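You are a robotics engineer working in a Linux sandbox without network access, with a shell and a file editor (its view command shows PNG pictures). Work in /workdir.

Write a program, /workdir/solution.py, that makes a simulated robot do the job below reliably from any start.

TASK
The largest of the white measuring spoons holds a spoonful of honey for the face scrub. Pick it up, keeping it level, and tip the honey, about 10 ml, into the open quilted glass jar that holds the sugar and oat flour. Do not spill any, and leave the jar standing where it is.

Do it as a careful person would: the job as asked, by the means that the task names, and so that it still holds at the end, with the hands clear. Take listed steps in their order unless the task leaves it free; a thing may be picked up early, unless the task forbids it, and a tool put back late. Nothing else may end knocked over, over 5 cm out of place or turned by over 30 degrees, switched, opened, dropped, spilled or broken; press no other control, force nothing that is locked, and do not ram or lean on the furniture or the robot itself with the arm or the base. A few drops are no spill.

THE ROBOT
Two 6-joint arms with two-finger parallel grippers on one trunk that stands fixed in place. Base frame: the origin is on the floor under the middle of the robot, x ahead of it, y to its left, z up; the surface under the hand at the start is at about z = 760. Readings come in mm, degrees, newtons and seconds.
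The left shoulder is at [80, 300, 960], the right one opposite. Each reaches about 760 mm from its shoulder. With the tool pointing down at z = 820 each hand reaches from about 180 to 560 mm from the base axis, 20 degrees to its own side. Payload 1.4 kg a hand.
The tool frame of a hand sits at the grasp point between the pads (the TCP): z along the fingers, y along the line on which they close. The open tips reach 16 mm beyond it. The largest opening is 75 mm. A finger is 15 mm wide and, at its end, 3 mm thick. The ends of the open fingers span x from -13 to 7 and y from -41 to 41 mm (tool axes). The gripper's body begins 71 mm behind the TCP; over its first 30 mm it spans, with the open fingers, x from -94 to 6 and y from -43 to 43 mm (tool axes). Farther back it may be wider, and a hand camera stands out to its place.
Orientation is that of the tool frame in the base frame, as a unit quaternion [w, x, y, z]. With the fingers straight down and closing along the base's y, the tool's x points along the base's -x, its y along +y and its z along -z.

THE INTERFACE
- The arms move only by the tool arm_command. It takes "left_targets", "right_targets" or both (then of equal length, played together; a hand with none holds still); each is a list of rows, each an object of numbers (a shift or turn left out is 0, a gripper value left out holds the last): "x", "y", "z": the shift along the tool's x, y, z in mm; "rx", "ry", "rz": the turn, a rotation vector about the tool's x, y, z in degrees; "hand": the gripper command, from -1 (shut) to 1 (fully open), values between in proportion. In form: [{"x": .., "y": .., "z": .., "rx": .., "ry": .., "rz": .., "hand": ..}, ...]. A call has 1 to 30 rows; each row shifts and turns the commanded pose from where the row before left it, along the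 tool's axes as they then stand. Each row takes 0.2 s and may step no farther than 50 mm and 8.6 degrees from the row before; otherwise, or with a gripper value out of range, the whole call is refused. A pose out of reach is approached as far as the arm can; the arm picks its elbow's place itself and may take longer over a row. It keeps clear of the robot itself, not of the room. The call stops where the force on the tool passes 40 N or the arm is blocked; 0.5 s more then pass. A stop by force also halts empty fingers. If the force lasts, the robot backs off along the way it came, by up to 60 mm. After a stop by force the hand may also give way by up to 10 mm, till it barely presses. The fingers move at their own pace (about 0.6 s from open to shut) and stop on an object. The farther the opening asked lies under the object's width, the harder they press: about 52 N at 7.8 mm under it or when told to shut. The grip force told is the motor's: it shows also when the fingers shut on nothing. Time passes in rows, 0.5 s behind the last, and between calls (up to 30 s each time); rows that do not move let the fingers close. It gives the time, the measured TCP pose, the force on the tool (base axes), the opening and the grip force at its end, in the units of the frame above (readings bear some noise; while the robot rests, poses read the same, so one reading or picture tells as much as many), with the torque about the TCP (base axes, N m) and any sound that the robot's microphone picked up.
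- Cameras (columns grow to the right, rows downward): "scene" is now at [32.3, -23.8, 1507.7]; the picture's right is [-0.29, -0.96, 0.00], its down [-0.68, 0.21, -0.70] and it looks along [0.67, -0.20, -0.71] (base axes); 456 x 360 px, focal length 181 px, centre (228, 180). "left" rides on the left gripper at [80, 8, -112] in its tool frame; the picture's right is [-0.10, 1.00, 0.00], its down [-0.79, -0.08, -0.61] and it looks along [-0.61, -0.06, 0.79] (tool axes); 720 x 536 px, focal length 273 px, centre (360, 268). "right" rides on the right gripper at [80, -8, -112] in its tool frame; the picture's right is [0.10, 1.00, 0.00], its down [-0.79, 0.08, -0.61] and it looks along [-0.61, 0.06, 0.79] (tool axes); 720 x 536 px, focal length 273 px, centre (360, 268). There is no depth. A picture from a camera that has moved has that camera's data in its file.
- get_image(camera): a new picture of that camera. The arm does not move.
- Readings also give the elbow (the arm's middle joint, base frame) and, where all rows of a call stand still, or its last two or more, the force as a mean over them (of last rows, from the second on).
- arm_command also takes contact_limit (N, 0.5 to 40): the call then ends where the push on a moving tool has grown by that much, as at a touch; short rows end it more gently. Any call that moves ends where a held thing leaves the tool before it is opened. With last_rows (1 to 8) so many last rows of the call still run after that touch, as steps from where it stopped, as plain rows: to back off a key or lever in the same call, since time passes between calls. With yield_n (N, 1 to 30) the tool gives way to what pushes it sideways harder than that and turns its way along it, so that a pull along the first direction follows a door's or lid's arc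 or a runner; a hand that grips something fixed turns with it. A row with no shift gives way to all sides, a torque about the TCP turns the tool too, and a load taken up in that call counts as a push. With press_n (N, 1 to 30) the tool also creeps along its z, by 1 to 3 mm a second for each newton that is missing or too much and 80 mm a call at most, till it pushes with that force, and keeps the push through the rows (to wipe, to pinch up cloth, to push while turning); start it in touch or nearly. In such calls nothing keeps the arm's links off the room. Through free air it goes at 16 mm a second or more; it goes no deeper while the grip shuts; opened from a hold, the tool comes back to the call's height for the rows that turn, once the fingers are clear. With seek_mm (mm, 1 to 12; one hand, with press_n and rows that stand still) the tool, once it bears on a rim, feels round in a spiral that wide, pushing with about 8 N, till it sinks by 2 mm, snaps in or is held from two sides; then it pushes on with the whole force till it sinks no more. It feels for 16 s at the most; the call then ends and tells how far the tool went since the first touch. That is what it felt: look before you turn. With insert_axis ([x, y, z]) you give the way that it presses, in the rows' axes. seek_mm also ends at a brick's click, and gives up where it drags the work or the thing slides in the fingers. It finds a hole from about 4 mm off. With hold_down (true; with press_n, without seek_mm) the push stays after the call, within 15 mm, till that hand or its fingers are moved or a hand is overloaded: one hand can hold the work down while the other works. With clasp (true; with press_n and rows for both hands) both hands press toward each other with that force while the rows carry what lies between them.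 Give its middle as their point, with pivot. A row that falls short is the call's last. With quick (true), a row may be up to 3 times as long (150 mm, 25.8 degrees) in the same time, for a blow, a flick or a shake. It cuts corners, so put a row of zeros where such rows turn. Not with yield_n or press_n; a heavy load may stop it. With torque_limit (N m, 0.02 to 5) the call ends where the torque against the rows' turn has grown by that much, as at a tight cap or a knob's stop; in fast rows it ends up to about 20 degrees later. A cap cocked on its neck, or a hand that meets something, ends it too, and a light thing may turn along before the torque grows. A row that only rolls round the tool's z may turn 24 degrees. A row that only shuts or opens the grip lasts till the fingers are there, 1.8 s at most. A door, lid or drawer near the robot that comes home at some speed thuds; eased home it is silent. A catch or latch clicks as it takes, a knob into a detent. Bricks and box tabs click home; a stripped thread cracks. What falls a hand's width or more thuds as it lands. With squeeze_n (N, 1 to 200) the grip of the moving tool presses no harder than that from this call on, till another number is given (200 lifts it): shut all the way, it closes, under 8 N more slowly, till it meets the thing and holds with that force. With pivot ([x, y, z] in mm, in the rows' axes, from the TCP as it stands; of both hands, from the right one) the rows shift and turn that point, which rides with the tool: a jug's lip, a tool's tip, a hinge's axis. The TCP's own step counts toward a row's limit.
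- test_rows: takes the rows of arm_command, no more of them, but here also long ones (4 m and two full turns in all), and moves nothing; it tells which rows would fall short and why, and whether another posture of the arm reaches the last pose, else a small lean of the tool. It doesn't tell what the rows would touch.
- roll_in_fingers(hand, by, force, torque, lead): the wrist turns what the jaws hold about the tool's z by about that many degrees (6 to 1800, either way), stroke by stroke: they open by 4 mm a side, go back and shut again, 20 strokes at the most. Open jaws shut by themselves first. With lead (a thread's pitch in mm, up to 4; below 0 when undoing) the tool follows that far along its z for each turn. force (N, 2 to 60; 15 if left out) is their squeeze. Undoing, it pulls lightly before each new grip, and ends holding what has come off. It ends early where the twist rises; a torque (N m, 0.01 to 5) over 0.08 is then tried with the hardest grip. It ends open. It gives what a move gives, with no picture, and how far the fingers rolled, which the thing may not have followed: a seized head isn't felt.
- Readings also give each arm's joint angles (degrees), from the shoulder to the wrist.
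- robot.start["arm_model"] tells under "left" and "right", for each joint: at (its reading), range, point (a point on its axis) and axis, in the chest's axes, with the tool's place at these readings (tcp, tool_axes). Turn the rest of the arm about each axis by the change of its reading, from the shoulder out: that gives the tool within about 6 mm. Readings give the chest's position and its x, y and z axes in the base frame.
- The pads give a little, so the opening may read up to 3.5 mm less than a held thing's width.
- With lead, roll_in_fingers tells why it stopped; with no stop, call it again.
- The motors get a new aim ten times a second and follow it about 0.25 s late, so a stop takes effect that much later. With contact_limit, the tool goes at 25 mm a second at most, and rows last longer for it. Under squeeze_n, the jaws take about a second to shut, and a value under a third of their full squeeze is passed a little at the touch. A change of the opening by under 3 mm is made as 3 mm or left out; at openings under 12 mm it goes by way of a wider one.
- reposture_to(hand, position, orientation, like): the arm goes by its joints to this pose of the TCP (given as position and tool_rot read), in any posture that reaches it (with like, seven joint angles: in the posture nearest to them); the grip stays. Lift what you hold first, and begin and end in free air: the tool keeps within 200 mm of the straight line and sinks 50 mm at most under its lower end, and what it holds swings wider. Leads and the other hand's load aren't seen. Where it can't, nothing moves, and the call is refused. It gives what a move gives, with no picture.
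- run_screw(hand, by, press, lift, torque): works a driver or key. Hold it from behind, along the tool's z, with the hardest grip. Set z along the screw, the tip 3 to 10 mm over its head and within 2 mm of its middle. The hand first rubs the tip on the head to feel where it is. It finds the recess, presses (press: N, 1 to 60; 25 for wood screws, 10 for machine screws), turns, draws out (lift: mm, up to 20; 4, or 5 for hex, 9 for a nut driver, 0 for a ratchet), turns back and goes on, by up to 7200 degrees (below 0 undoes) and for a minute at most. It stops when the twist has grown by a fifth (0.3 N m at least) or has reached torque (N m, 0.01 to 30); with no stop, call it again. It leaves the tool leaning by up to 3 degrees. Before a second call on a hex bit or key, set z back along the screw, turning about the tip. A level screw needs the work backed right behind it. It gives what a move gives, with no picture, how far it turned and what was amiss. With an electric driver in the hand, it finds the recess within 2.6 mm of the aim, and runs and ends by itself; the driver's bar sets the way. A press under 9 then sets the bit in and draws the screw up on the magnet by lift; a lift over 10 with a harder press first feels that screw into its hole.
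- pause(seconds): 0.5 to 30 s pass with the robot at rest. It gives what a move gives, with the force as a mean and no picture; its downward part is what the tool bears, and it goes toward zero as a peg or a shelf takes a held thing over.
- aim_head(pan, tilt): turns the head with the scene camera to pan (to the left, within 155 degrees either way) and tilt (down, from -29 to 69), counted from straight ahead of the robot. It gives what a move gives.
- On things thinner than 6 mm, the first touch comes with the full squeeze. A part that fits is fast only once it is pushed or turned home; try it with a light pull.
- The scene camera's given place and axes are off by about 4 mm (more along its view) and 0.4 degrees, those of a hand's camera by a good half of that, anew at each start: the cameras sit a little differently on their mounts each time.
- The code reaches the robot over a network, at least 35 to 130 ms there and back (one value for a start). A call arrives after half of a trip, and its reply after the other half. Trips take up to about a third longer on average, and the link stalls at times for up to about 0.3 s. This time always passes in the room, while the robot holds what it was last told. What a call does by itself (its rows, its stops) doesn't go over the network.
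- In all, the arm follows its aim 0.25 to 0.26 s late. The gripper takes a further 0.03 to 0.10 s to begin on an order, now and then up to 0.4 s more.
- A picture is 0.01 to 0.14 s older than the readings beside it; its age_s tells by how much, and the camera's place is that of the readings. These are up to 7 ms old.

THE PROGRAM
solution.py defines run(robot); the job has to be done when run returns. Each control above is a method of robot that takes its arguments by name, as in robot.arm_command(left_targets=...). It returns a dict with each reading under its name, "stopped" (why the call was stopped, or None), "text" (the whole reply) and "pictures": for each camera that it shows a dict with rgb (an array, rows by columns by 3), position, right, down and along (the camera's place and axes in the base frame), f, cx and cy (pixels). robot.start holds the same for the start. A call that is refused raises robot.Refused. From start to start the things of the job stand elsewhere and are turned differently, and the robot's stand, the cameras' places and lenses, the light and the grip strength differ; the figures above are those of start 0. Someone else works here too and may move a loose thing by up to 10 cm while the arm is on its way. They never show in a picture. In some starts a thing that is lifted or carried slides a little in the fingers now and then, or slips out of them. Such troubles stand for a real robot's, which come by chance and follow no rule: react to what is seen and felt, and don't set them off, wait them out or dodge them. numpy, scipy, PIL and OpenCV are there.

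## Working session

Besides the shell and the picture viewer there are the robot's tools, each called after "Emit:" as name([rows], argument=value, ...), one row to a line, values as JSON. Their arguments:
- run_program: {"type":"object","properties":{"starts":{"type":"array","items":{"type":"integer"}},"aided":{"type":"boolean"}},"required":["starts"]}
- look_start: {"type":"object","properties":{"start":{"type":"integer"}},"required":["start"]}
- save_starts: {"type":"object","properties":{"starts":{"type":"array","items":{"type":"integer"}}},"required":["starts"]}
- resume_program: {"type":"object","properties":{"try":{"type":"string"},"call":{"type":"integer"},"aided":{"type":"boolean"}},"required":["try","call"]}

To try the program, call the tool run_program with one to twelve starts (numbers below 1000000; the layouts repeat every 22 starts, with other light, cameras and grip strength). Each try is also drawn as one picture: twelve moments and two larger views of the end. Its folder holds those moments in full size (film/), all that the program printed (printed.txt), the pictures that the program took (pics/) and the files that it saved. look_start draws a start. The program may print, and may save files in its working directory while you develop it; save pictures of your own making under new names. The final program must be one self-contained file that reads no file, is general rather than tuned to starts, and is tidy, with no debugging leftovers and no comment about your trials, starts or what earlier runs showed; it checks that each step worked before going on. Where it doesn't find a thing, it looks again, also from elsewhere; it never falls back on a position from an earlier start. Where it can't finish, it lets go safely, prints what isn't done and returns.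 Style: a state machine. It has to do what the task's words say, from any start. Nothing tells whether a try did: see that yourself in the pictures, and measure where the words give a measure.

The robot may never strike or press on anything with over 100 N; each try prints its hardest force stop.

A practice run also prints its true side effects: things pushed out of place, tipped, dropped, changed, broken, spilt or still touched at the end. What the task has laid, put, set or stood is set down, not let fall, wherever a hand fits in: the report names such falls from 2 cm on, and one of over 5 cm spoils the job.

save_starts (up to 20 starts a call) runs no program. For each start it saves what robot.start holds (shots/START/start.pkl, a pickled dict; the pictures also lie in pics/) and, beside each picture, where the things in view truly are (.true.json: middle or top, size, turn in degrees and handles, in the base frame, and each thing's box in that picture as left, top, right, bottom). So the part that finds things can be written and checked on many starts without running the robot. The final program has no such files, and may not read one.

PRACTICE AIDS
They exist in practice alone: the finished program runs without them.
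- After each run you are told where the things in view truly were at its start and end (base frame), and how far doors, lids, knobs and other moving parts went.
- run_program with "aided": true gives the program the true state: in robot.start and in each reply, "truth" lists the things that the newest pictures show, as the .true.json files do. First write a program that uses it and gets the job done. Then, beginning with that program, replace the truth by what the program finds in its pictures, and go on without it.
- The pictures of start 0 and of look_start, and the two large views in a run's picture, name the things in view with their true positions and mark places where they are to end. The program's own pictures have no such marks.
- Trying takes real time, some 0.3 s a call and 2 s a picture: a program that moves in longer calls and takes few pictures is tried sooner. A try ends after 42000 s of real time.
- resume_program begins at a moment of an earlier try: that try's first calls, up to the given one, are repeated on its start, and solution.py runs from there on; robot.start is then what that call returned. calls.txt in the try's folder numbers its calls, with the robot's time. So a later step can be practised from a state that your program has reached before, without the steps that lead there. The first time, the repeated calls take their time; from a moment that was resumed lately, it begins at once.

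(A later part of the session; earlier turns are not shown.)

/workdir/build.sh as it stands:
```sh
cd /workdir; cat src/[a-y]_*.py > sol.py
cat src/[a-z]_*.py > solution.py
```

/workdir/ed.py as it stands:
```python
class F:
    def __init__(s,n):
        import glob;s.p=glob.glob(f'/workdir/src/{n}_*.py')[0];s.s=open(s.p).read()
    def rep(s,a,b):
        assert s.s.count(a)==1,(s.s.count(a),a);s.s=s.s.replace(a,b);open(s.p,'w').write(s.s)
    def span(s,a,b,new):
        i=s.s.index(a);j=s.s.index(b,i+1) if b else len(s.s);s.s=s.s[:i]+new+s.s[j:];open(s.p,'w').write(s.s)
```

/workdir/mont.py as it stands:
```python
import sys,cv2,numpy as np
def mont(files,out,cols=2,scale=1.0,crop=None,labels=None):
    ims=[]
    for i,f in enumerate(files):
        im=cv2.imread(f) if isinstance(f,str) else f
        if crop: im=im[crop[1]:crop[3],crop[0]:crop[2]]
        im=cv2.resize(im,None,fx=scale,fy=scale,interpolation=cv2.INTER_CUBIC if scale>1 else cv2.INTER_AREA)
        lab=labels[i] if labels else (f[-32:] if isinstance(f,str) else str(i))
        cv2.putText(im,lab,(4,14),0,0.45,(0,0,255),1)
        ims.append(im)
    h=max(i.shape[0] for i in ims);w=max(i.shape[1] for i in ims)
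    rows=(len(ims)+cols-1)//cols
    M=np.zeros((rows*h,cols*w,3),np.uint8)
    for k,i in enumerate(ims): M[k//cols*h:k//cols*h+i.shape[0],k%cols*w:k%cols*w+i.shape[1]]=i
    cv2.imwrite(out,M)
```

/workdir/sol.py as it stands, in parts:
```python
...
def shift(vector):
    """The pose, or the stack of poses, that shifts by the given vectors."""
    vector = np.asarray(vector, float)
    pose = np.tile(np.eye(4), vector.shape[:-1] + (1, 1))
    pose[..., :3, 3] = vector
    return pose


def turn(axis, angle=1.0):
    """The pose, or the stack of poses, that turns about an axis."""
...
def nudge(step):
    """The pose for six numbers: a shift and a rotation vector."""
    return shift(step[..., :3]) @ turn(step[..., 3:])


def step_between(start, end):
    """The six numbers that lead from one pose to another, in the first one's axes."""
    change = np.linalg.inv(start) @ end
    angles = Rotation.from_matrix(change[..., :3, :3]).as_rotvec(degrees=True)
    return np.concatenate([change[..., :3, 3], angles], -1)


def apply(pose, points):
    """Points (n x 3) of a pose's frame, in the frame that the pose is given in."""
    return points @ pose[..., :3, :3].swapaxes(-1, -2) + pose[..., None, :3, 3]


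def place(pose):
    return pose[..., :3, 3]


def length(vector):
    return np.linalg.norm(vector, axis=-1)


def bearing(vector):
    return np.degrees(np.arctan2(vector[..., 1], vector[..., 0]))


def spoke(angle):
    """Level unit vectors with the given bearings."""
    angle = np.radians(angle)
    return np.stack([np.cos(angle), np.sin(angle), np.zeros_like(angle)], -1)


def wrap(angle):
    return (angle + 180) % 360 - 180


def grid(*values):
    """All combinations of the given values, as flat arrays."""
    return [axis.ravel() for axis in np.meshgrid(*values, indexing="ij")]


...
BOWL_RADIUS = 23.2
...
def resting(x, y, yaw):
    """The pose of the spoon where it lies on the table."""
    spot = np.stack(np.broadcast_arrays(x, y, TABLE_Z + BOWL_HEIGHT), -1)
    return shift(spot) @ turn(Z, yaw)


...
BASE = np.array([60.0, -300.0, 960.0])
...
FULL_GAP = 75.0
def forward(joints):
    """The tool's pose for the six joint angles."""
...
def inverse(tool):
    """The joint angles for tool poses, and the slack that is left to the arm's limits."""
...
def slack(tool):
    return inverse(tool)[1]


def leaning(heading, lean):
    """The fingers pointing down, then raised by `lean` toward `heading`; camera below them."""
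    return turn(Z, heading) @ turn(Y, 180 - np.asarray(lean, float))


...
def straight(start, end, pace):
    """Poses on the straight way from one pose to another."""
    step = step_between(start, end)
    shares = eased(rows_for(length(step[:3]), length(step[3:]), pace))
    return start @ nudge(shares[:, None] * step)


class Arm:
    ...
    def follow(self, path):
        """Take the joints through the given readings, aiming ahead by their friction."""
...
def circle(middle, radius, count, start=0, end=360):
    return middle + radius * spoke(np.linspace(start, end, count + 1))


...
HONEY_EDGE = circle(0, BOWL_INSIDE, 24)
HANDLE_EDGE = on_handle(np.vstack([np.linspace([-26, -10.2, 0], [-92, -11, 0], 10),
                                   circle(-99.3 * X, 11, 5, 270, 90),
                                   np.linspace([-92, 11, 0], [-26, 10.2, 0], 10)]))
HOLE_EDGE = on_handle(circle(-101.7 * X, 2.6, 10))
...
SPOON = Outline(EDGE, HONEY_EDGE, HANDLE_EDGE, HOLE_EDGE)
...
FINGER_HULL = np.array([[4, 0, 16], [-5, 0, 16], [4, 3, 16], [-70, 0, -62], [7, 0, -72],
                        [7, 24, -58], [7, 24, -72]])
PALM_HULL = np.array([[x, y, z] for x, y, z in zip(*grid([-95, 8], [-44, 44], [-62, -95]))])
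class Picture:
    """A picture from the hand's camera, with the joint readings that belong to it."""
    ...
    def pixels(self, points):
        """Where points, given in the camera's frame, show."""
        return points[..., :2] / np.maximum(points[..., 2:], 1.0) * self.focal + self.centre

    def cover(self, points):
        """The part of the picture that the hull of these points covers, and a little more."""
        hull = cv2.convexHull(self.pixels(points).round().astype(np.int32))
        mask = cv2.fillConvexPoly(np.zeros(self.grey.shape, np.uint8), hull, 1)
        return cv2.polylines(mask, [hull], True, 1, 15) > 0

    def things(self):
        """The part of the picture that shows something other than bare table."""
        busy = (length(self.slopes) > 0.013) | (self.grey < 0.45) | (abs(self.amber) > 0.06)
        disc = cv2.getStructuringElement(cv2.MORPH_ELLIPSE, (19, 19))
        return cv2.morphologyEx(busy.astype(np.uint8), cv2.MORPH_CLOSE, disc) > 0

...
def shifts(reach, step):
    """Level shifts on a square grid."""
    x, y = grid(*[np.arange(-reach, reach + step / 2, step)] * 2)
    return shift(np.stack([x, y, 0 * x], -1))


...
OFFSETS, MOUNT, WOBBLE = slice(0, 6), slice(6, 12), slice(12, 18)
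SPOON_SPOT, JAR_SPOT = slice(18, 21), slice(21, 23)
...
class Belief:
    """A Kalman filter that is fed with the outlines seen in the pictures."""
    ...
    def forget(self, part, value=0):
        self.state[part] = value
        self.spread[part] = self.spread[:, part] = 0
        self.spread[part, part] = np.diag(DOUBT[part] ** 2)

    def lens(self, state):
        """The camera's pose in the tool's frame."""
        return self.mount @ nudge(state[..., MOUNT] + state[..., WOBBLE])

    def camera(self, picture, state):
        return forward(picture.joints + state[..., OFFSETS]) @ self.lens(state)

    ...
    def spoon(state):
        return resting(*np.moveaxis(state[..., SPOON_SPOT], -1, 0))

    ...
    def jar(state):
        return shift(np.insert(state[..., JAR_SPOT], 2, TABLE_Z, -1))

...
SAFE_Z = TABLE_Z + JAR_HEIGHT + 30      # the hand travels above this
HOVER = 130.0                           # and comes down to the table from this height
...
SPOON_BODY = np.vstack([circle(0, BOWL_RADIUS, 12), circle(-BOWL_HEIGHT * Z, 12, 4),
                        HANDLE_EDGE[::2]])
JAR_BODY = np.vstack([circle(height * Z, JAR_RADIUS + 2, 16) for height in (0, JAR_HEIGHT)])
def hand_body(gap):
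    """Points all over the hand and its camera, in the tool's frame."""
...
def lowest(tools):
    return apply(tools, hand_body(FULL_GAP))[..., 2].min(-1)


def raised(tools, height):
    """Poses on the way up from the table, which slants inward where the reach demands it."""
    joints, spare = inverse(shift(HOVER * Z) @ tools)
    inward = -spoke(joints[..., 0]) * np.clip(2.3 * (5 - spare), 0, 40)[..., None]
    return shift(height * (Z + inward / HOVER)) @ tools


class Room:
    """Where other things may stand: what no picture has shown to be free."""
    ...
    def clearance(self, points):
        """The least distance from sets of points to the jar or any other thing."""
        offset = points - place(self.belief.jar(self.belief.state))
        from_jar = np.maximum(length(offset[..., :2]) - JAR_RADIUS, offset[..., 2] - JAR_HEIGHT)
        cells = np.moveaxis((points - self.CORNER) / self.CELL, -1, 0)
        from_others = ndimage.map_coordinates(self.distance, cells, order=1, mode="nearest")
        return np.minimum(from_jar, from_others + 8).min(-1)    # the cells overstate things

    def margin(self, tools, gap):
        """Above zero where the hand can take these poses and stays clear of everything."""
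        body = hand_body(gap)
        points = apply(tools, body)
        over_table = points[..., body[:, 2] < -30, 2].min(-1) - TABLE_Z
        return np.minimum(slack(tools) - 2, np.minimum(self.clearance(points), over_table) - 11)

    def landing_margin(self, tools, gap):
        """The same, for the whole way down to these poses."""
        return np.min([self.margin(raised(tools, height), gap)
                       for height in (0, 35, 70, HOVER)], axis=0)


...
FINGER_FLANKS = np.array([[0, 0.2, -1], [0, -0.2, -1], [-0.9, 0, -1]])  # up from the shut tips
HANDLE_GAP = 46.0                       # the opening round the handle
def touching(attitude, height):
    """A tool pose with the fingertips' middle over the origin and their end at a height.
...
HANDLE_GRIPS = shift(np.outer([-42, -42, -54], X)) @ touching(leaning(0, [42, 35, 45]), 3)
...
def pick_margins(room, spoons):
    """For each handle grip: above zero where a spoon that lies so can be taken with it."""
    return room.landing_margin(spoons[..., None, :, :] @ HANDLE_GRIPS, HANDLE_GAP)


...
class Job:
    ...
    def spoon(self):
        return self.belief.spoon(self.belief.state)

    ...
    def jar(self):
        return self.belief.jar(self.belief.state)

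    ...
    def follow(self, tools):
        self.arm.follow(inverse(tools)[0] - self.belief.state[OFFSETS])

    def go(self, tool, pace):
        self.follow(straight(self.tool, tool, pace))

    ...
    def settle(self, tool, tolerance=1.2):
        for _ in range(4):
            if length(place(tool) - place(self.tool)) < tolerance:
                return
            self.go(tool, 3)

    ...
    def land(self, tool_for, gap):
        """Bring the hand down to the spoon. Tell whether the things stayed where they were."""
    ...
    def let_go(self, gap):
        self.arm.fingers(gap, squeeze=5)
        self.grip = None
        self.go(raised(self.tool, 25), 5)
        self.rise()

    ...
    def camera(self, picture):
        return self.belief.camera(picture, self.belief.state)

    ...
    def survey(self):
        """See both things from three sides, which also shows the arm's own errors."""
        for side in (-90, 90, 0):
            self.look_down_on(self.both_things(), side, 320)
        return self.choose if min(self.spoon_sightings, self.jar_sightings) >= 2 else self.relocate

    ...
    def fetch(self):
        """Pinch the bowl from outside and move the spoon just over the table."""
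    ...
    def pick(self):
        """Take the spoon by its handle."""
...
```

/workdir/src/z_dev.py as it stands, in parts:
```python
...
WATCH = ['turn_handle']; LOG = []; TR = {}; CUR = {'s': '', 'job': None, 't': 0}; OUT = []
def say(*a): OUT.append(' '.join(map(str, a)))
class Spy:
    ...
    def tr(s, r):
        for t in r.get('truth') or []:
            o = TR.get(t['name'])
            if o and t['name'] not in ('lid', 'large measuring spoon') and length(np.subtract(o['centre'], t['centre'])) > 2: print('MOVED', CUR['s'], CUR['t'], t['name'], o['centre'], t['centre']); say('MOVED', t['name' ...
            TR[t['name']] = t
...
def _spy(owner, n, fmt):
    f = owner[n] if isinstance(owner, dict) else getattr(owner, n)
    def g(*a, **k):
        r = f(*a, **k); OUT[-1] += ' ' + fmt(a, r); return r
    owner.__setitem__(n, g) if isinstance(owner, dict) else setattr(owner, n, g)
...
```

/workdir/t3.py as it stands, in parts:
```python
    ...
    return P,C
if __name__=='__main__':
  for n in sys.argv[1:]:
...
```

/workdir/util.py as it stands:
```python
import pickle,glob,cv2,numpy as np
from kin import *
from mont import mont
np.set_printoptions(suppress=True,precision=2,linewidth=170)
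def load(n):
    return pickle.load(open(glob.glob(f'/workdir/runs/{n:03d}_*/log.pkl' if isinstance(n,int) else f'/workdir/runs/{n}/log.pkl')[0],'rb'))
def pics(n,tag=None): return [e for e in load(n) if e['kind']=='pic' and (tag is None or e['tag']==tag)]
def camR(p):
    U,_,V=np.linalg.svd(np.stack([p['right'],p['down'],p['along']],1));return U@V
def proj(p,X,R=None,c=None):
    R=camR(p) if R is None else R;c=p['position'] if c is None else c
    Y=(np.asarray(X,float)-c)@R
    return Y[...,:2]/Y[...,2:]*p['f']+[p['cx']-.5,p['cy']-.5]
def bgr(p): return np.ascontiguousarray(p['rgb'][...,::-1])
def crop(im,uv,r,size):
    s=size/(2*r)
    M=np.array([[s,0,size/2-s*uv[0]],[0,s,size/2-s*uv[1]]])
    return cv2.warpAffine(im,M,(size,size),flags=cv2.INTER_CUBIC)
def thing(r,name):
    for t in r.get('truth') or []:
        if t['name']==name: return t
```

View /workdir/v/a.png

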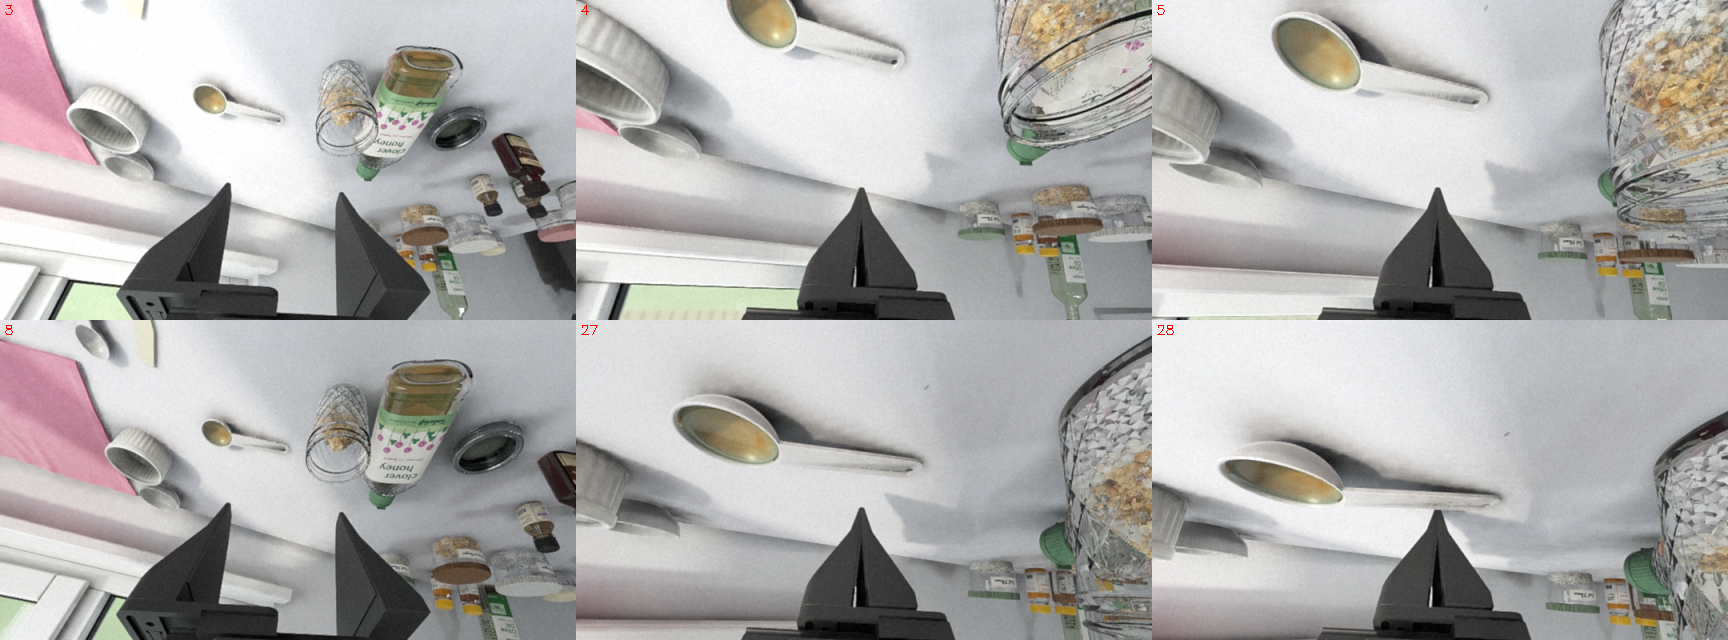

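```bash
cd /workdir && cat > acc.py <<'E'
import sys,glob,pickle
from sol import *
np.set_printoptions(suppress=True,precision=1,linewidth=170)
def th(e,n): return [t for t in e['truth'] if t['name']==n][0]
for d in sorted(sum([glob.glob(f'runs/{a}*') for a in sys.argv[1:]],[])):
    L=pickle.load(open(d+'/log.pkl','rb'));out=d[5:]
    for tag,k in (('lift',-1),('pour',0),('pour',3)):
        E=[e for e in L if e['tag']==tag]
        if len(E)<=max(k,0): continue
        e=E[k];h=forward(e['joints']+e['state'][OFFSETS])@np.linalg.inv(e['grip']);s=th(e,'large measuring spoon');j=th(e,'quilted glass jar')
        err=np.array(s['centre'])-apply(h,np.array([[-44.3,0,-8.9]]))[0]
        if tag=='pour': err[:2]-=np.array(j['centre'][:2])-e['state'][JAR_SPOT]
        out+=f" | {tag}{k} {err} tilt {s['tilt']-np.degrees(np.arccos(min(1,h[2,2]))):.0f}"
    print(out, L[-1]['state'][:6])
E
python3 acc.py 009 010
```

```text
009_start0 | lift-1 [ 2.9  2.6 -0.5] tilt -0 | pour0 [ 0.3 -0.8 -0.3] tilt 2 | pour3 [ 0.1 -1.6 -0.7] tilt 1 [ 0.  -0.9  1.6 -0.3  1.  -1.1]
009_start3 | lift-1 [ 4.6 -4.9  0.2] tilt -0 | pour0 [-1.3  1.9  0.2] tilt 1 | pour3 [0.1 1.5 0. ] tilt -0 [ 0.   0.6 -0.5  1.  -0.8  3.6]
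010_start12 | lift-1 [2.  1.5 0.3] tilt 1 | pour0 [-1.8 -0.1  1.4] tilt 1 | pour3 [-1.8  1.2  1.7] tilt -1 [-0.1  0.2 -0.1  0.5  1.1 -0.2]
010_start13 | lift-1 [ 5.9 -5.   0.2] tilt 0 | pour0 [0.6 3.8 0.6] tilt 1 | pour3 [ 1.8  3.3 -3.7] tilt -0 [ 0.1  0.2 -0.2  1.5 -1.6  2.4]
010_start14 | lift-1 [-10.2  -2.2   0.9] tilt -0 | pour0 [-3.6 -0.1  0.4] tilt 1 | pour3 [-4.2  0.6 -1.3] tilt 1 [ 0.  -0.1  0.2 -2.6 -0.4 -1.3]
010_start15 | lift-1 [ 4.5 -5.5 -1.9] tilt -0 | pour0 [ 1.6 -0.3 -1.5] tilt 1 | pour3 [-1.6  2.6 -1.6] tilt -1 [ 0.1  0.2  0.5  0.7 -0.2  2.6]
010_start16 [ 0.1  0.4  0.4  2.3 -1.8 -2.4]
010_start17 | lift-1 [ 7.8 -6.6 -1.6] tilt -0 | pour0 [ 2.8  1.2 -1.2] tilt 1 | pour3 [ 1.2  1.5 -2.5] tilt -1 [-0.  -0.4  0.9  1.1 -1.2 -0.7]
010_start18 | lift-1 [ 6.2 -6.3 -0.3] tilt 1 | pour0 [0.2 0.9 1.4] tilt -0 | pour3 [ 0.8 -1.2  0.2] tilt -0 [ 0.1 -0.1  0.5  0.8 -0.6  2.8]
010_start19 | lift-1 [4.4 3.5 1.2] tilt -0 | pour0 [-1.6  3.9  1.9] tilt -0 | pour3 [-1.5  3.2 -2.4] tilt -0 [-0.1  0.   0.2  0.4  0.7  0.2]
010_start20 [ 0.4 -0.   0.2 -1.5 -0.6 -0.3]
010_start21 | lift-1 [ 8.5 -5.1 -0.7] tilt -0 | pour0 [-0.3  0.7  0.8] tilt 1 | pour3 [-0.4  1.  -0.6] tilt 0 [-0.   0.1  0.1  2.1 -1.9 -1.3]
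```

```bash
cd /workdir && cat > t12.py <<'E'
import sys
from util import pics,bgr,crop,mont
from sol import *
def mk(e):
    b=Belief(e['mount']);b.state=e['state'].copy();b.spread=e['spread'].copy();b.forget(WOBBLE)
    return Picture(e['pic'],e['joints'],e['gap']),b
def draw(e,P,pose,outs,c=(378,225),r=90,size=450):
    im=crop(bgr(e['pic']),c,r,size);s=size/2/r
    for o in outs:
        for u in P.pixels(apply(pose,o)): cv2.circle(im,tuple(((u-c)*s+size/2).round().astype(int)),2,(0,0,255),-1)
    return im
if __name__=='__main__':
    ims=[];L=[]
    for a in sys.argv[1:]:
        r,tag,k=a.split(':');e=pics(r.replace('s','_start'),tag)[int(k)];P,b=mk(e)
        pose=np.linalg.inv(b.lens(b.state))@np.linalg.inv(e['grip'])
        ims.append(draw(e,P,pose,[HANDLE_EDGE,HOLE_EDGE,HONEY_EDGE]));L.append(a)
    mont(ims,'v/a.png',4,1,labels=L)
E
python3 t12.py 009s0:lift:0 009s0:lift:2 009s0:pour:0 009s0:pour:4 010s12:lift:2 010s14:lift:2 010s17:sight_jar:0 010s21:lift:1
```

```text
(no output)
```

View /workdir/v/a.png

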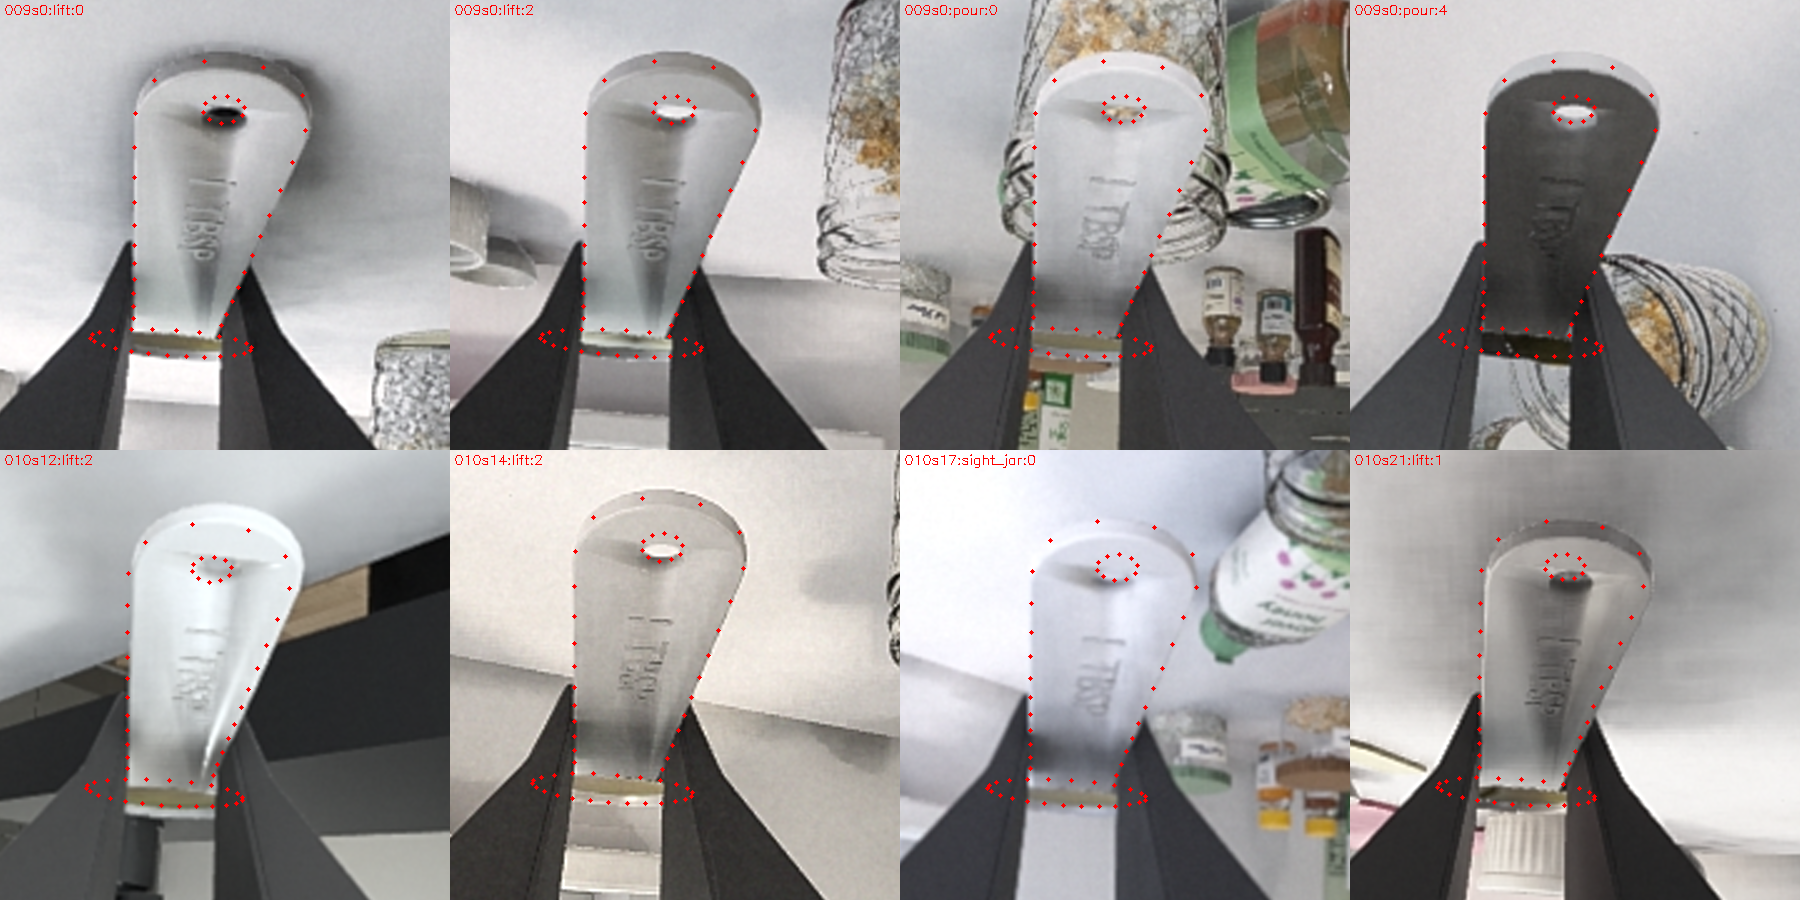

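```bash
cd /workdir && python3 - <<'E'
from ed import F
f=F('e')
f.rep("HANDLE_GAP = 46.0                       # the opening round the handle","HANDLE_GAP = 46.0                       # the opening round the handle\nBOWL_GAP = 66.0                         # and round the bowl\nPIVOT = 30 * X                          # the spoon turns about this when its handle is pushed")
f.rep("""touching(leaning(0, [42, 35, 45]), 3)
""","""touching(leaning(0, [42, 35, 45]), 3)
BOWL_GRIPS = touching(leaning(*grid(np.add.outer([0, 15, -15, 30, -30], [0, 180]).ravel(),
                                    [20, 35, 42, 47])), 4)
""")
f.span("def pick_margins","def pouring",'''def pick_margins(room, spoons):
    """For each handle grip: above zero where a spoon that lies so can be taken with it."""
    return room.landing_margin(spoons[..., None, :, :] @ HANDLE_GRIPS, HANDLE_GAP)


def pinch_margins(room, spoons):
    """The same for each grip on the bowl."""
    return room.landing_margin(spoons[..., None, :, :] @ BOWL_GRIPS, BOWL_GAP)


def plan_pick(room, spoon):
    """The tool's pose in the spoon's frame for taking the handle."""
    margins = pick_margins(room, spoon)
    return HANDLE_GRIPS[np.minimum(margins, 5).argmax()] if margins.max() > 0 else None


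def plan_fetch(room, spoon):
    """How to pinch the bowl and set the spoon down where its handle is easy to take.

    Gives the tool's pose in the spoon's frame, the spoon's new pose, and the height of the way.
    """
    x, y, angles = grid(np.arange(280, 701, 25), np.arange(-480, 121, 25), np.arange(-135, 136, 15))
    goals = resting(x, y, angles + bearing(spoon[:3, 0]))
    goals = goals[room.clearance(apply(goals, SPOON_BODY)) > 25]
    steps, outward = step_between(spoon, goals), (place(goals) - BASE)[:, :2]
    picks = room.landing_margin(goals @ HANDLE_GRIPS[0], HANDLE_GAP)
    merit = (25 * np.clip(picks - 2, 0, 8) + np.minimum(room.clearance(place(goals)[:, None]), 120)
             - np.maximum(length(outward) - 480, 0) - 0.1 * length(steps[:, :3])
             - 0.3 * abs(wrap(bearing(goals[:, :3, 0]) - bearing(outward))))
    best, plan = -np.inf, None
    for index in np.flatnonzero(pinch_margins(room, spoon) > 0):
        grip = BOWL_GRIPS[index]
        chosen = np.argsort(-np.where(slack(goals @ grip) > 5, merit, -np.inf))[:200]
        ways = spoon @ nudge(np.linspace(0, 1, 17)[:, None, None] * steps[chosen]) @ grip
        ends = room.landing_margin(ways[[0, -1]], BOWL_GAP).min(0)
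        for height in (10, 25, HOVER):
            tools = raised(ways, height)
            spoons = apply(tools[2:] @ np.linalg.inv(grip), SPOON_BODY)
            margins = np.minimum.reduce([ends, room.margin(tools, 2 * BOWL_RADIUS).min(0),
                                         room.clearance(spoons).min(0) - 15])
            total = merit[chosen] + 4 * np.minimum(margins, 8) - height / 2 - index
            total[margins < 0] = -np.inf
            if total.max() > best:
                best, plan = total.max(), (grip, goals[chosen[total.argmax()]], height)
    return plan


def swung(spoon, angle):
    """Where the spoon lies once its handle has been pushed round by an angle."""
    return spoon @ shift(PIVOT) @ turn(Z, angle) @ shift(-PIVOT)


def pushing(spoon, stroke, share):
    """Tool poses at shares of a stroke that pushes the handle round with the fingertips.

    A stroke holds the fingers' pose, how far from the bowl they push, and the angle.
    """
    fingers, lever, angle = stroke
    beside = shift(-np.multiply.outer(lever, X) + np.copysign(14, angle) * Y)
    begin = -np.copysign(7, angle)
    return shift(place(swung(spoon, begin + share * (angle - begin)) @ beside)) @ fingers


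def plan_turn(room, spoon):
    """A stroke that swings the spoon on the table toward where the hand can grip it."""
    swings, leans, rolls, levers = grid(np.arange(-60, 61, 10), [0, 15, 25, 32, 38, 43, 48],
                                        np.arange(-100, 101, 20), [60, 72, 85])
    attitudes = leaning(bearing(place(spoon) - BASE) + swings, leans) @ turn(Z, rolls)
    fingers, flanks = touching(attitudes, 1.5), apply(attitudes, FINGER_FLANKS)
    best, plan = -np.inf, None
    for angles in np.outer([1, -1], np.arange(15, 181, 5)):
        spoons = swung(spoon, angles)
        free = np.logical_and.accumulate(room.clearance(apply(spoons, SPOON_BODY)) > 14)
        gains = (8 * np.clip(pick_margins(room, spoons).max(-1), 0, 12)
                 + 5 * np.clip(pinch_margins(room, spoons).max(-1), 0, 12)) * free
        if gains.max() < 10:
            continue
        gains = np.where(gains >= 10, gains - abs(angles), -np.inf)
        angle = np.clip(angles[gains.argmax()], -60, 60)
        tools = pushing(spoon, (fingers, levers, angle), np.linspace(0, 1, 7)[:, None])
        margins = np.minimum(room.margin(tools, 0).min(0),
                             room.landing_margin(tools[[0, -1]], 0).min(0))
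        ahead = spoke(bearing(-spoon[:3, 0]) + np.copysign(90, angle) + np.linspace(0, angle, 4))
        overhang = np.degrees(np.arctan2(flanks @ ahead.T, flanks[..., 2:])).max((1, 2))
        merit = (gains.max() + 2 * np.minimum(margins, 5) - np.maximum(overhang, 15)
                 + levers / 3 - abs(rolls) / 20 - abs(swings) / 20)
        merit[margins < 0] = -np.inf
        if merit.max() > best:
            best, plan = merit.max(), (fingers[merit.argmax()], levers[merit.argmax()], angle)
    return plan


''')
f.rep("""        return np.minimum(slack(tools) - 2, np.minimum(self.clearance(points), over_table) - 11)
""","""        return np.minimum.reduce([slack(tools) - 2, self.clearance(points) - 11, over_table - 11,
                                  LEFT_HAND_Y - points[..., 1].max(-1)])
""")
f.rep("CAMERA = np","LEFT_HAND_Y = 215.0                     # it stays to the right of the resting left hand\nCAMERA = np")
f.rep("""    cost += 100 * np.maximum(0, np.maximum(5 - slack(tools), SAFE_Z - lowest(tools)))
""","""    leftmost = apply(tools, hand_body(FULL_GAP))[..., 1].max(-1)
    for excess in (5 - slack(tools), SAFE_Z - lowest(tools), leftmost - LEFT_HAND_Y):
        cost += 100 * np.maximum(excess, 0)
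""")
f=F('d')
f.rep("surprise < 5","surprise < 8")
f.rep("            self.surprise = surprise  # DEV\n","")
f=F('f')
f.rep("""((plan_pick, self.pick), (plan_turn, self.turn_handle),
                               (plan_fetch, self.fetch))""","""((plan_pick, self.pick), (plan_fetch, self.fetch),
                               (plan_turn, self.turn_handle))""")
f.rep("self.belief.state[SPOON_SPOT] += stroke[-1] * Z","self.expect_spoon(swung(self.spoon, stroke[-1]))")
f.span("        grip, goal = self.plan","    def pick(",'''        grip, goal, height = self.plan
        if not self.land(lambda spoon: spoon @ grip, BOWL_GAP):
            return self.relocate
        self.arm.fingers(0, squeeze=7)
        self.arm.fingers(0, squeeze=20)
        if abs(self.arm.gap - 2 * BOWL_RADIUS) < 4:
            self.grip = grip
            self.go(raised(self.spoon @ grip, height), 3 + height / 20)
            self.follow(raised(straight(self.spoon, goal, 10) @ grip, height))
            self.go(raised(goal @ grip, 10), 8)
            self.go(goal @ grip, 2)
            self.settle(goal @ grip)
            self.expect_spoon(goal)
        self.let_go(BOWL_GAP)
        return self.relocate

''')
f.rep("""    # ---- moving --""","""    def expect_spoon(self, pose):
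        self.belief.forget(SPOON_SPOT, [*place(pose)[:2], bearing(pose[:3, 0])])

    # ---- moving --""")
f.rep("self.belief.forget(SPOON_SPOT, self.belief.state[SPOON_SPOT])","self.expect_spoon(self.spoon)")
f.rep("""            nearby = shifts(5, 1)[:, None] @ self.spoon @ turn(Z, np.arange(-3, 3.1, 1))
            pose, score = picture.best(SPOON, camera, nearby)
""","""            heights, yaws = grid(np.arange(-3, 3.1, 0.75), np.arange(-4, 4.1, 1))
            nearby = shifts(5, 1)[:, None] @ self.spoon @ shift(np.outer(heights, Z)) @ turn(Z, yaws)
            pose, score = picture.best(SPOON, camera, nearby)
""")
f=F('z')
f.rep("Job.pick = lambda self: print('PICK')\n","""_spy(globals(), 'plan_fetch', lambda a, r: str(r and (place(r[1]), round(bearing(r[1][:3, 0])), r[2], 'grip', round(bearing(r[0][:3, 2])))))
_spy(globals(), 'plan_turn', lambda a, r: str(r and r[1:]))
_best = Picture.best
def _b(self, o, c, p):
    r = _best(self, o, c, p)
    if sys._getframe(1).f_code.co_name not in ('find_spoon', 'find_jar', '<genexpr>'): OUT[-1] += ' T%.2f' % r[1]
    return r
Picture.best = _b
""")
f.rep("import pickle,","import sys, pickle,")
f.rep("globals()['ROWS_PER_CALL'] = 8 if n == 'turn_handle' else 30; ","")
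f.rep("WATCH = ['turn_handle']","WATCH = []")
f.rep("        if CUR['s'] in WATCH:","        s.tr(r); s.inhand(r)\n        if CUR['s'] in WATCH:")
f.rep("    def arm_command(s","""    def inhand(s, r):
        j = CUR['job']; sp = [t for t in r.get('truth') or [] if t['name'] == 'large measuring spoon']
        if j.grip is None or not sp: CUR['rel'] = None; return
        q = inverse(shift(r['right_position']) @ turn(Rotation.from_quat(np.roll(r['right_tool_rot'], -1)).as_rotvec(degrees=True)))[0]
        h = forward(q + j.belief.state[OFFSETS]) @ np.linalg.inv(j.grip)
        rel = np.append(sp[0]['centre'] - apply(h, np.array([[-44.3, 0, -8.9]]))[0], sp[0]['tilt'] - np.degrees(np.arccos(min(1, h[2, 2]))))
        if CUR.get('rel') is not None and (abs(rel - CUR['rel']) > [5, 5, 5, 3.5]).any(): print('SLIP?', CUR['s'], CUR['t'], CUR['rel'], rel); say('SLIP?', CUR['t'], rel)
        CUR['rel'] = rel
    def arm_command(s""")
f.rep("""t['name'] not in ('lid', 'large measuring spoon')""","""t['name'] != 'lid' and (t['name'] != 'large measuring spoon' or (CUR['job'].grip is None and CUR['s'] != 'turn_handle' and length(np.subtract(o['centre'], t['centre'])) > 8))""")
E
sh build.sh
cat > t9.py <<'E'
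import sys,time
from t12 import *
def room_of(n):
    E=pics(n);k=[i for i,e in enumerate(E) if e['tag'] not in('search','survey','relocate')];k=k[0] if k else len(E)
    b=mk(E[min(k,len(E)-1)])[1];V=[]
    for e in E[:k]:
        P=mk(e)[0];tc=np.linalg.inv(b.lens(b.state));fg=FINGER_HULL+37.5*Y
        for part in (fg,fg*[1,-1,1],PALM_HULL): P.open[P.cover(apply(tc,part))]=0
        Ci=np.linalg.inv(b.camera(P,b.state));v=np.where(P.things(),P.open,-P.open)
        v[P.cover(apply(Ci@b.spoon(b.state),SPOON_BODY))]=-1;v[P.cover(apply(Ci@b.jar(b.state),JAR_BODY))]=0
        V.append((P,v))
    return Room(V,b),b
def chain(room,S):
    out=[]
    for _ in range(6):
        if plan_pick(room,S) is not None: return out+['pick %.0f'%pick_margins(room,S).max()]
        p=plan_fetch(room,S)
        if p: S=p[1];out.append('fetch(g%.0f h%d ->%.0f,%.0f,%.0f)'%(bearing(p[0][:3,2]),p[2],*place(S)[:2],bearing(S[:3,0])));continue
        p=plan_turn(room,S)
        if p: S=swung(S,p[2]);out.append('turn(l%d %d)'%p[1:]);continue
        return out+['FAIL']
    return out+['LOOP']
if __name__=='__main__':
    ims=[]
    for n in sys.argv[1:]:
        room,b=room_of(n.replace('s','_start'));t=time.time()
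        H=(room.distance==0).sum(-1);ims.append(cv2.applyColorMap((np.clip(H*14+(H>0)*25,0,255)).astype(np.uint8)[::-1,::-1],cv2.COLORMAP_TURBO))
        print(n,*chain(room,b.spoon(b.state)),'%.1fs'%(time.time()-t))
    mont(ims,'v/a.png',4,2,labels=sys.argv[1:])
E
python3 t9.py 009s3 011s4 012s6 012s11 010s12 010s13 010s16 010s20
```

```text
009s3 fetch(g-165 h10 ->380,-80,115) pick 15 1.7s
011s4 FAIL 0.5s
012s6 turn(l85 -60) pick 8 0.5s
012s11 turn(l85 45) pick 12 0.8s
010s12 turn(l72 -50) fetch(g-30 h25 ->355,-80,59) pick 19 1.0s
010s13 fetch(g-165 h10 ->430,-55,111) pick 12 1.9s
010s16 fetch(g165 h25 ->380,-280,-73) pick 17 0.9s
010s20 fetch(g150 h25 ->330,-255,-62) pick 19 0.5s
```

```bash
cd /workdir && cat > t13.py <<'E'
from t9 import *
room,b=room_of(sys.argv[1].replace('s','_start'));S=b.spoon(b.state);print(b.state[18:])
a=np.arange(-130,100,10);SS=swung(S,a);np.set_printoptions(precision=0,linewidth=200)
print(a*1.);print(room.clearance(apply(SS,SPOON_BODY)));print(pick_margins(room,SS).T);print(pinch_margins(room,SS).max(-1));print(slack(SS@HANDLE_GRIPS[2]))
swings, leans, rolls, levers = grid(np.arange(-60, 61, 10), [0, 15, 25, 32, 38, 43, 48],np.arange(-100, 101, 20), [60, 72, 85])
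att = leaning(bearing(place(S) - BASE) + swings, leans) @ turn(Z, rolls);fingers=touching(att,1.5)
for angle in (-60,-40,-20):
    tools = pushing(S, (fingers, levers, angle), np.linspace(0, 1, 7)[:, None])
    m = np.minimum(room.margin(tools, 0).min(0),room.landing_margin(tools[[0, -1]], 0).min(0))
    for i in np.argsort(-m)[:3]: print(angle,m[i].round(1),swings[i],leans[i],rolls[i],levers[i],slack(tools[:,i]),room.margin(tools[:,i],0))
E
python3 t13.py 011s4
```

```text
[662.09 -30.24 125.33 508.31 -81.35]
[-130. -120. -110. -100.  -90.  -80.  -70.  -60.  -50.  -40.  -30.  -20.  -10.    0.   10.   20.   30.   40.   50.   60.   70.   80.   90.]
[ 42.  20.   1. -16. -12.   5.  27.  48.  45.  53.  69.  74.  60.  55.  57.  66.  84. 106. 101.  95.  91.  85.  71.]
[[  -7.  -25.  -29.  -29.  -26.  -29.  -20.   -3.   -1.  -19.  -38.  -57.  -76.  -94. -110. -124. -136. -146. -154. -160. -163. -165. -164.]
 [  -9.  -20.  -20.  -20.  -20.  -20.  -19.   -8.   -9.  -24.  -40.  -56.  -73.  -88. -102. -115. -126. -135. -142. -147. -150. -152. -151.]
 [  -6.  -31.  -31.  -31.  -25.  -35.  -25.    0.    4.  -16.  -37.  -59.  -80. -100. -117. -132. -145. -156. -165. -171. -175. -176. -175.]]
[  4.   1.   1.   0.  -3.  -4.  -2.   2.   3.   4.   1. -12. -25. -15.  -7.  -8.  -8. -12.  -8. -12.  -4.  -9.  -5.]
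[  34.   45.   53.   55.   54.   48.   38.   24.    6.  -14.  -35.  -57.  -78.  -98. -115. -130. -143. -154. -163. -169. -173. -174. -173.]
-60 -9.4 10 48 0 72 [-7.  1. 11. 21. 31. 40. 49.] [-9. -1.  1.  1.  1.  1. -8.]
-60 -9.7 20 48 -20 72 [-8.  1. 10. 20. 30. 40. 49.] [-10.  -1.   3.   3.   0.   2.  -9.]
-60 -10.1 30 48 -40 60 [-5.  3. 11. 20. 29. 37. 46.] [ -7.   1.   9.  14.   3.   1. -10.]
-40 2.5 -20 43 100 85 [5. 7. 8. 8. 8. 8. 8.] [3. 5. 6. 6. 6. 6. 3.]
-40 1.0 -10 43 100 60 [ 8. 13. 15. 15. 15. 15. 15.] [6. 9. 9. 9. 9. 9. 1.]
-40 0.3 10 48 -40 60 [ 2.  8. 14. 20. 26. 32. 38.] [ 0.  6. 12. 13. 14. 14.  4.]
-20 3.8 -20 48 80 60 [12. 15. 18. 22. 25. 27. 27.] [10. 12. 12. 12. 12. 12. 11.]
-20 3.6 -30 48 80 85 [ 6. 10. 14. 18. 20. 20. 20.] [ 4.  8. 12. 12. 12. 12. 12.]
-20 3.6 10 48 -60 60 [ 7. 10. 13. 17. 20. 24. 27.] [ 5.  8. 11. 15. 13.  8.  8.]
```

View /workdir/v/a.png

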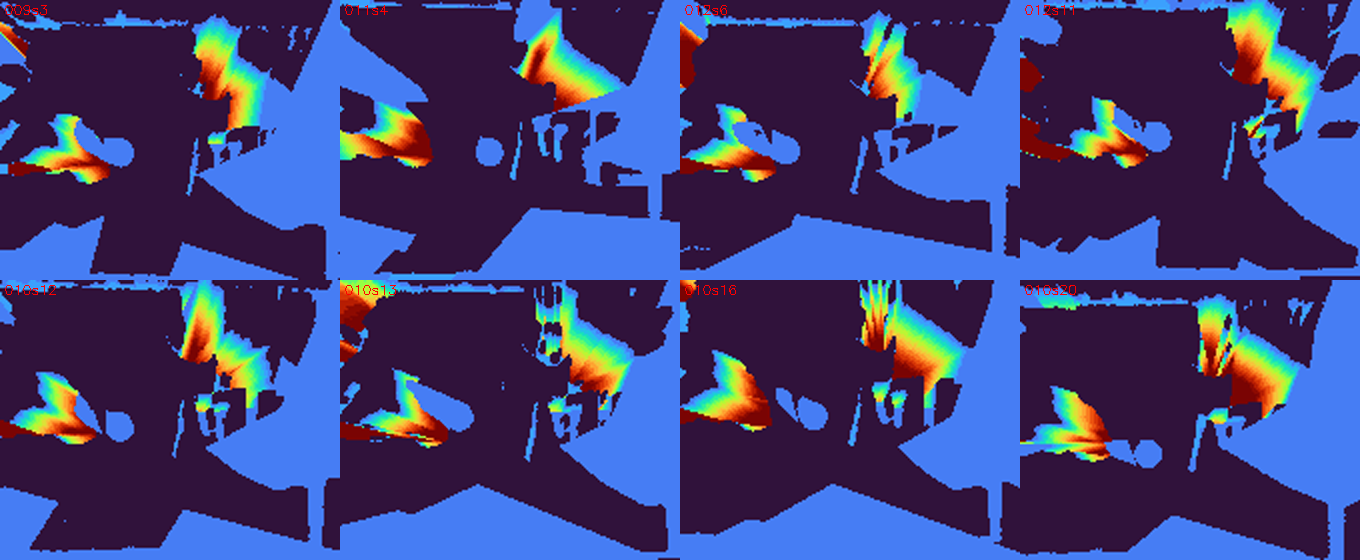

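```bash
cd /workdir && python3 - <<'E'
from ed import F
f=F('e')
f.span("def plan_turn","def pouring",'''def useful_turns(room, spoon):
    """Angles that swing the spoon toward where the hand can grip it, each with its worth."""
    for angles in np.outer([1, -1], np.arange(10, 181, 5)):
        spoons = swung(spoon, angles)
        free = np.logical_and.accumulate(room.clearance(apply(spoons, SPOON_BODY)) > 14)
        gains = (8 * np.clip(pick_margins(room, spoons).max(-1), 0, 12)
                 + 5 * np.clip(pinch_margins(room, spoons).max(-1), 0, 12)) * free
        worth = np.where(gains > 5, gains - abs(angles), -np.inf)
        for limit in (60, 45, 30) if gains.max() > 5 else ():
            yield np.clip(angles[worth.argmax()], -limit, limit), worth.max() + limit / 2


def plan_turn(room, spoon):
    """The best stroke. Fingers that overhang the handle would press on it and drag it."""
    swings, leans, rolls, levers = grid(np.arange(-60, 61, 10), [0, 15, 25, 32, 38, 43, 48],
                                        np.arange(-100, 101, 20), [60, 72, 85])
    attitudes = leaning(bearing(place(spoon) - BASE) + swings, leans) @ turn(Z, rolls)
    fingers, flanks = touching(attitudes, 1.5), apply(attitudes, FINGER_FLANKS)
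    best, plan = -np.inf, None
    for angle, worth in useful_turns(room, spoon):
        tools = pushing(spoon, (fingers, levers, angle), np.linspace(0, 1, 7)[:, None])
        margins = np.minimum(room.margin(tools, 0).min(0),
                             room.landing_margin(tools[[0, -1]], 0).min(0))
        ahead = spoke(bearing(-spoon[:3, 0]) + np.copysign(90, angle) + np.linspace(0, angle, 4))
        overhang = np.degrees(np.arctan2(flanks @ ahead.T, flanks[..., 2:])).max((1, 2))
        merit = (worth + 2 * np.minimum(margins, 5) - np.maximum(overhang, 15)
                 + levers / 3 - abs(rolls) / 20 - abs(swings) / 20)
        merit[margins < 0] = -np.inf
        if merit.max() > best:
            best, plan = merit.max(), (fingers[merit.argmax()], levers[merit.argmax()], angle)
    return plan


''')
E
sh build.sh; python3 t9.py 011s4 012s6 012s11 010s12
```

```text
011s4 turn(l85 -30) fetch(g-30 h130 ->380,45,50) pick 35 1.4s
012s6 turn(l85 -60) pick 8 1.1s
012s11 turn(l85 45) pick 12 2.1s
010s12 turn(l72 -50) fetch(g-30 h25 ->355,-80,59) pick 19 1.6s
```

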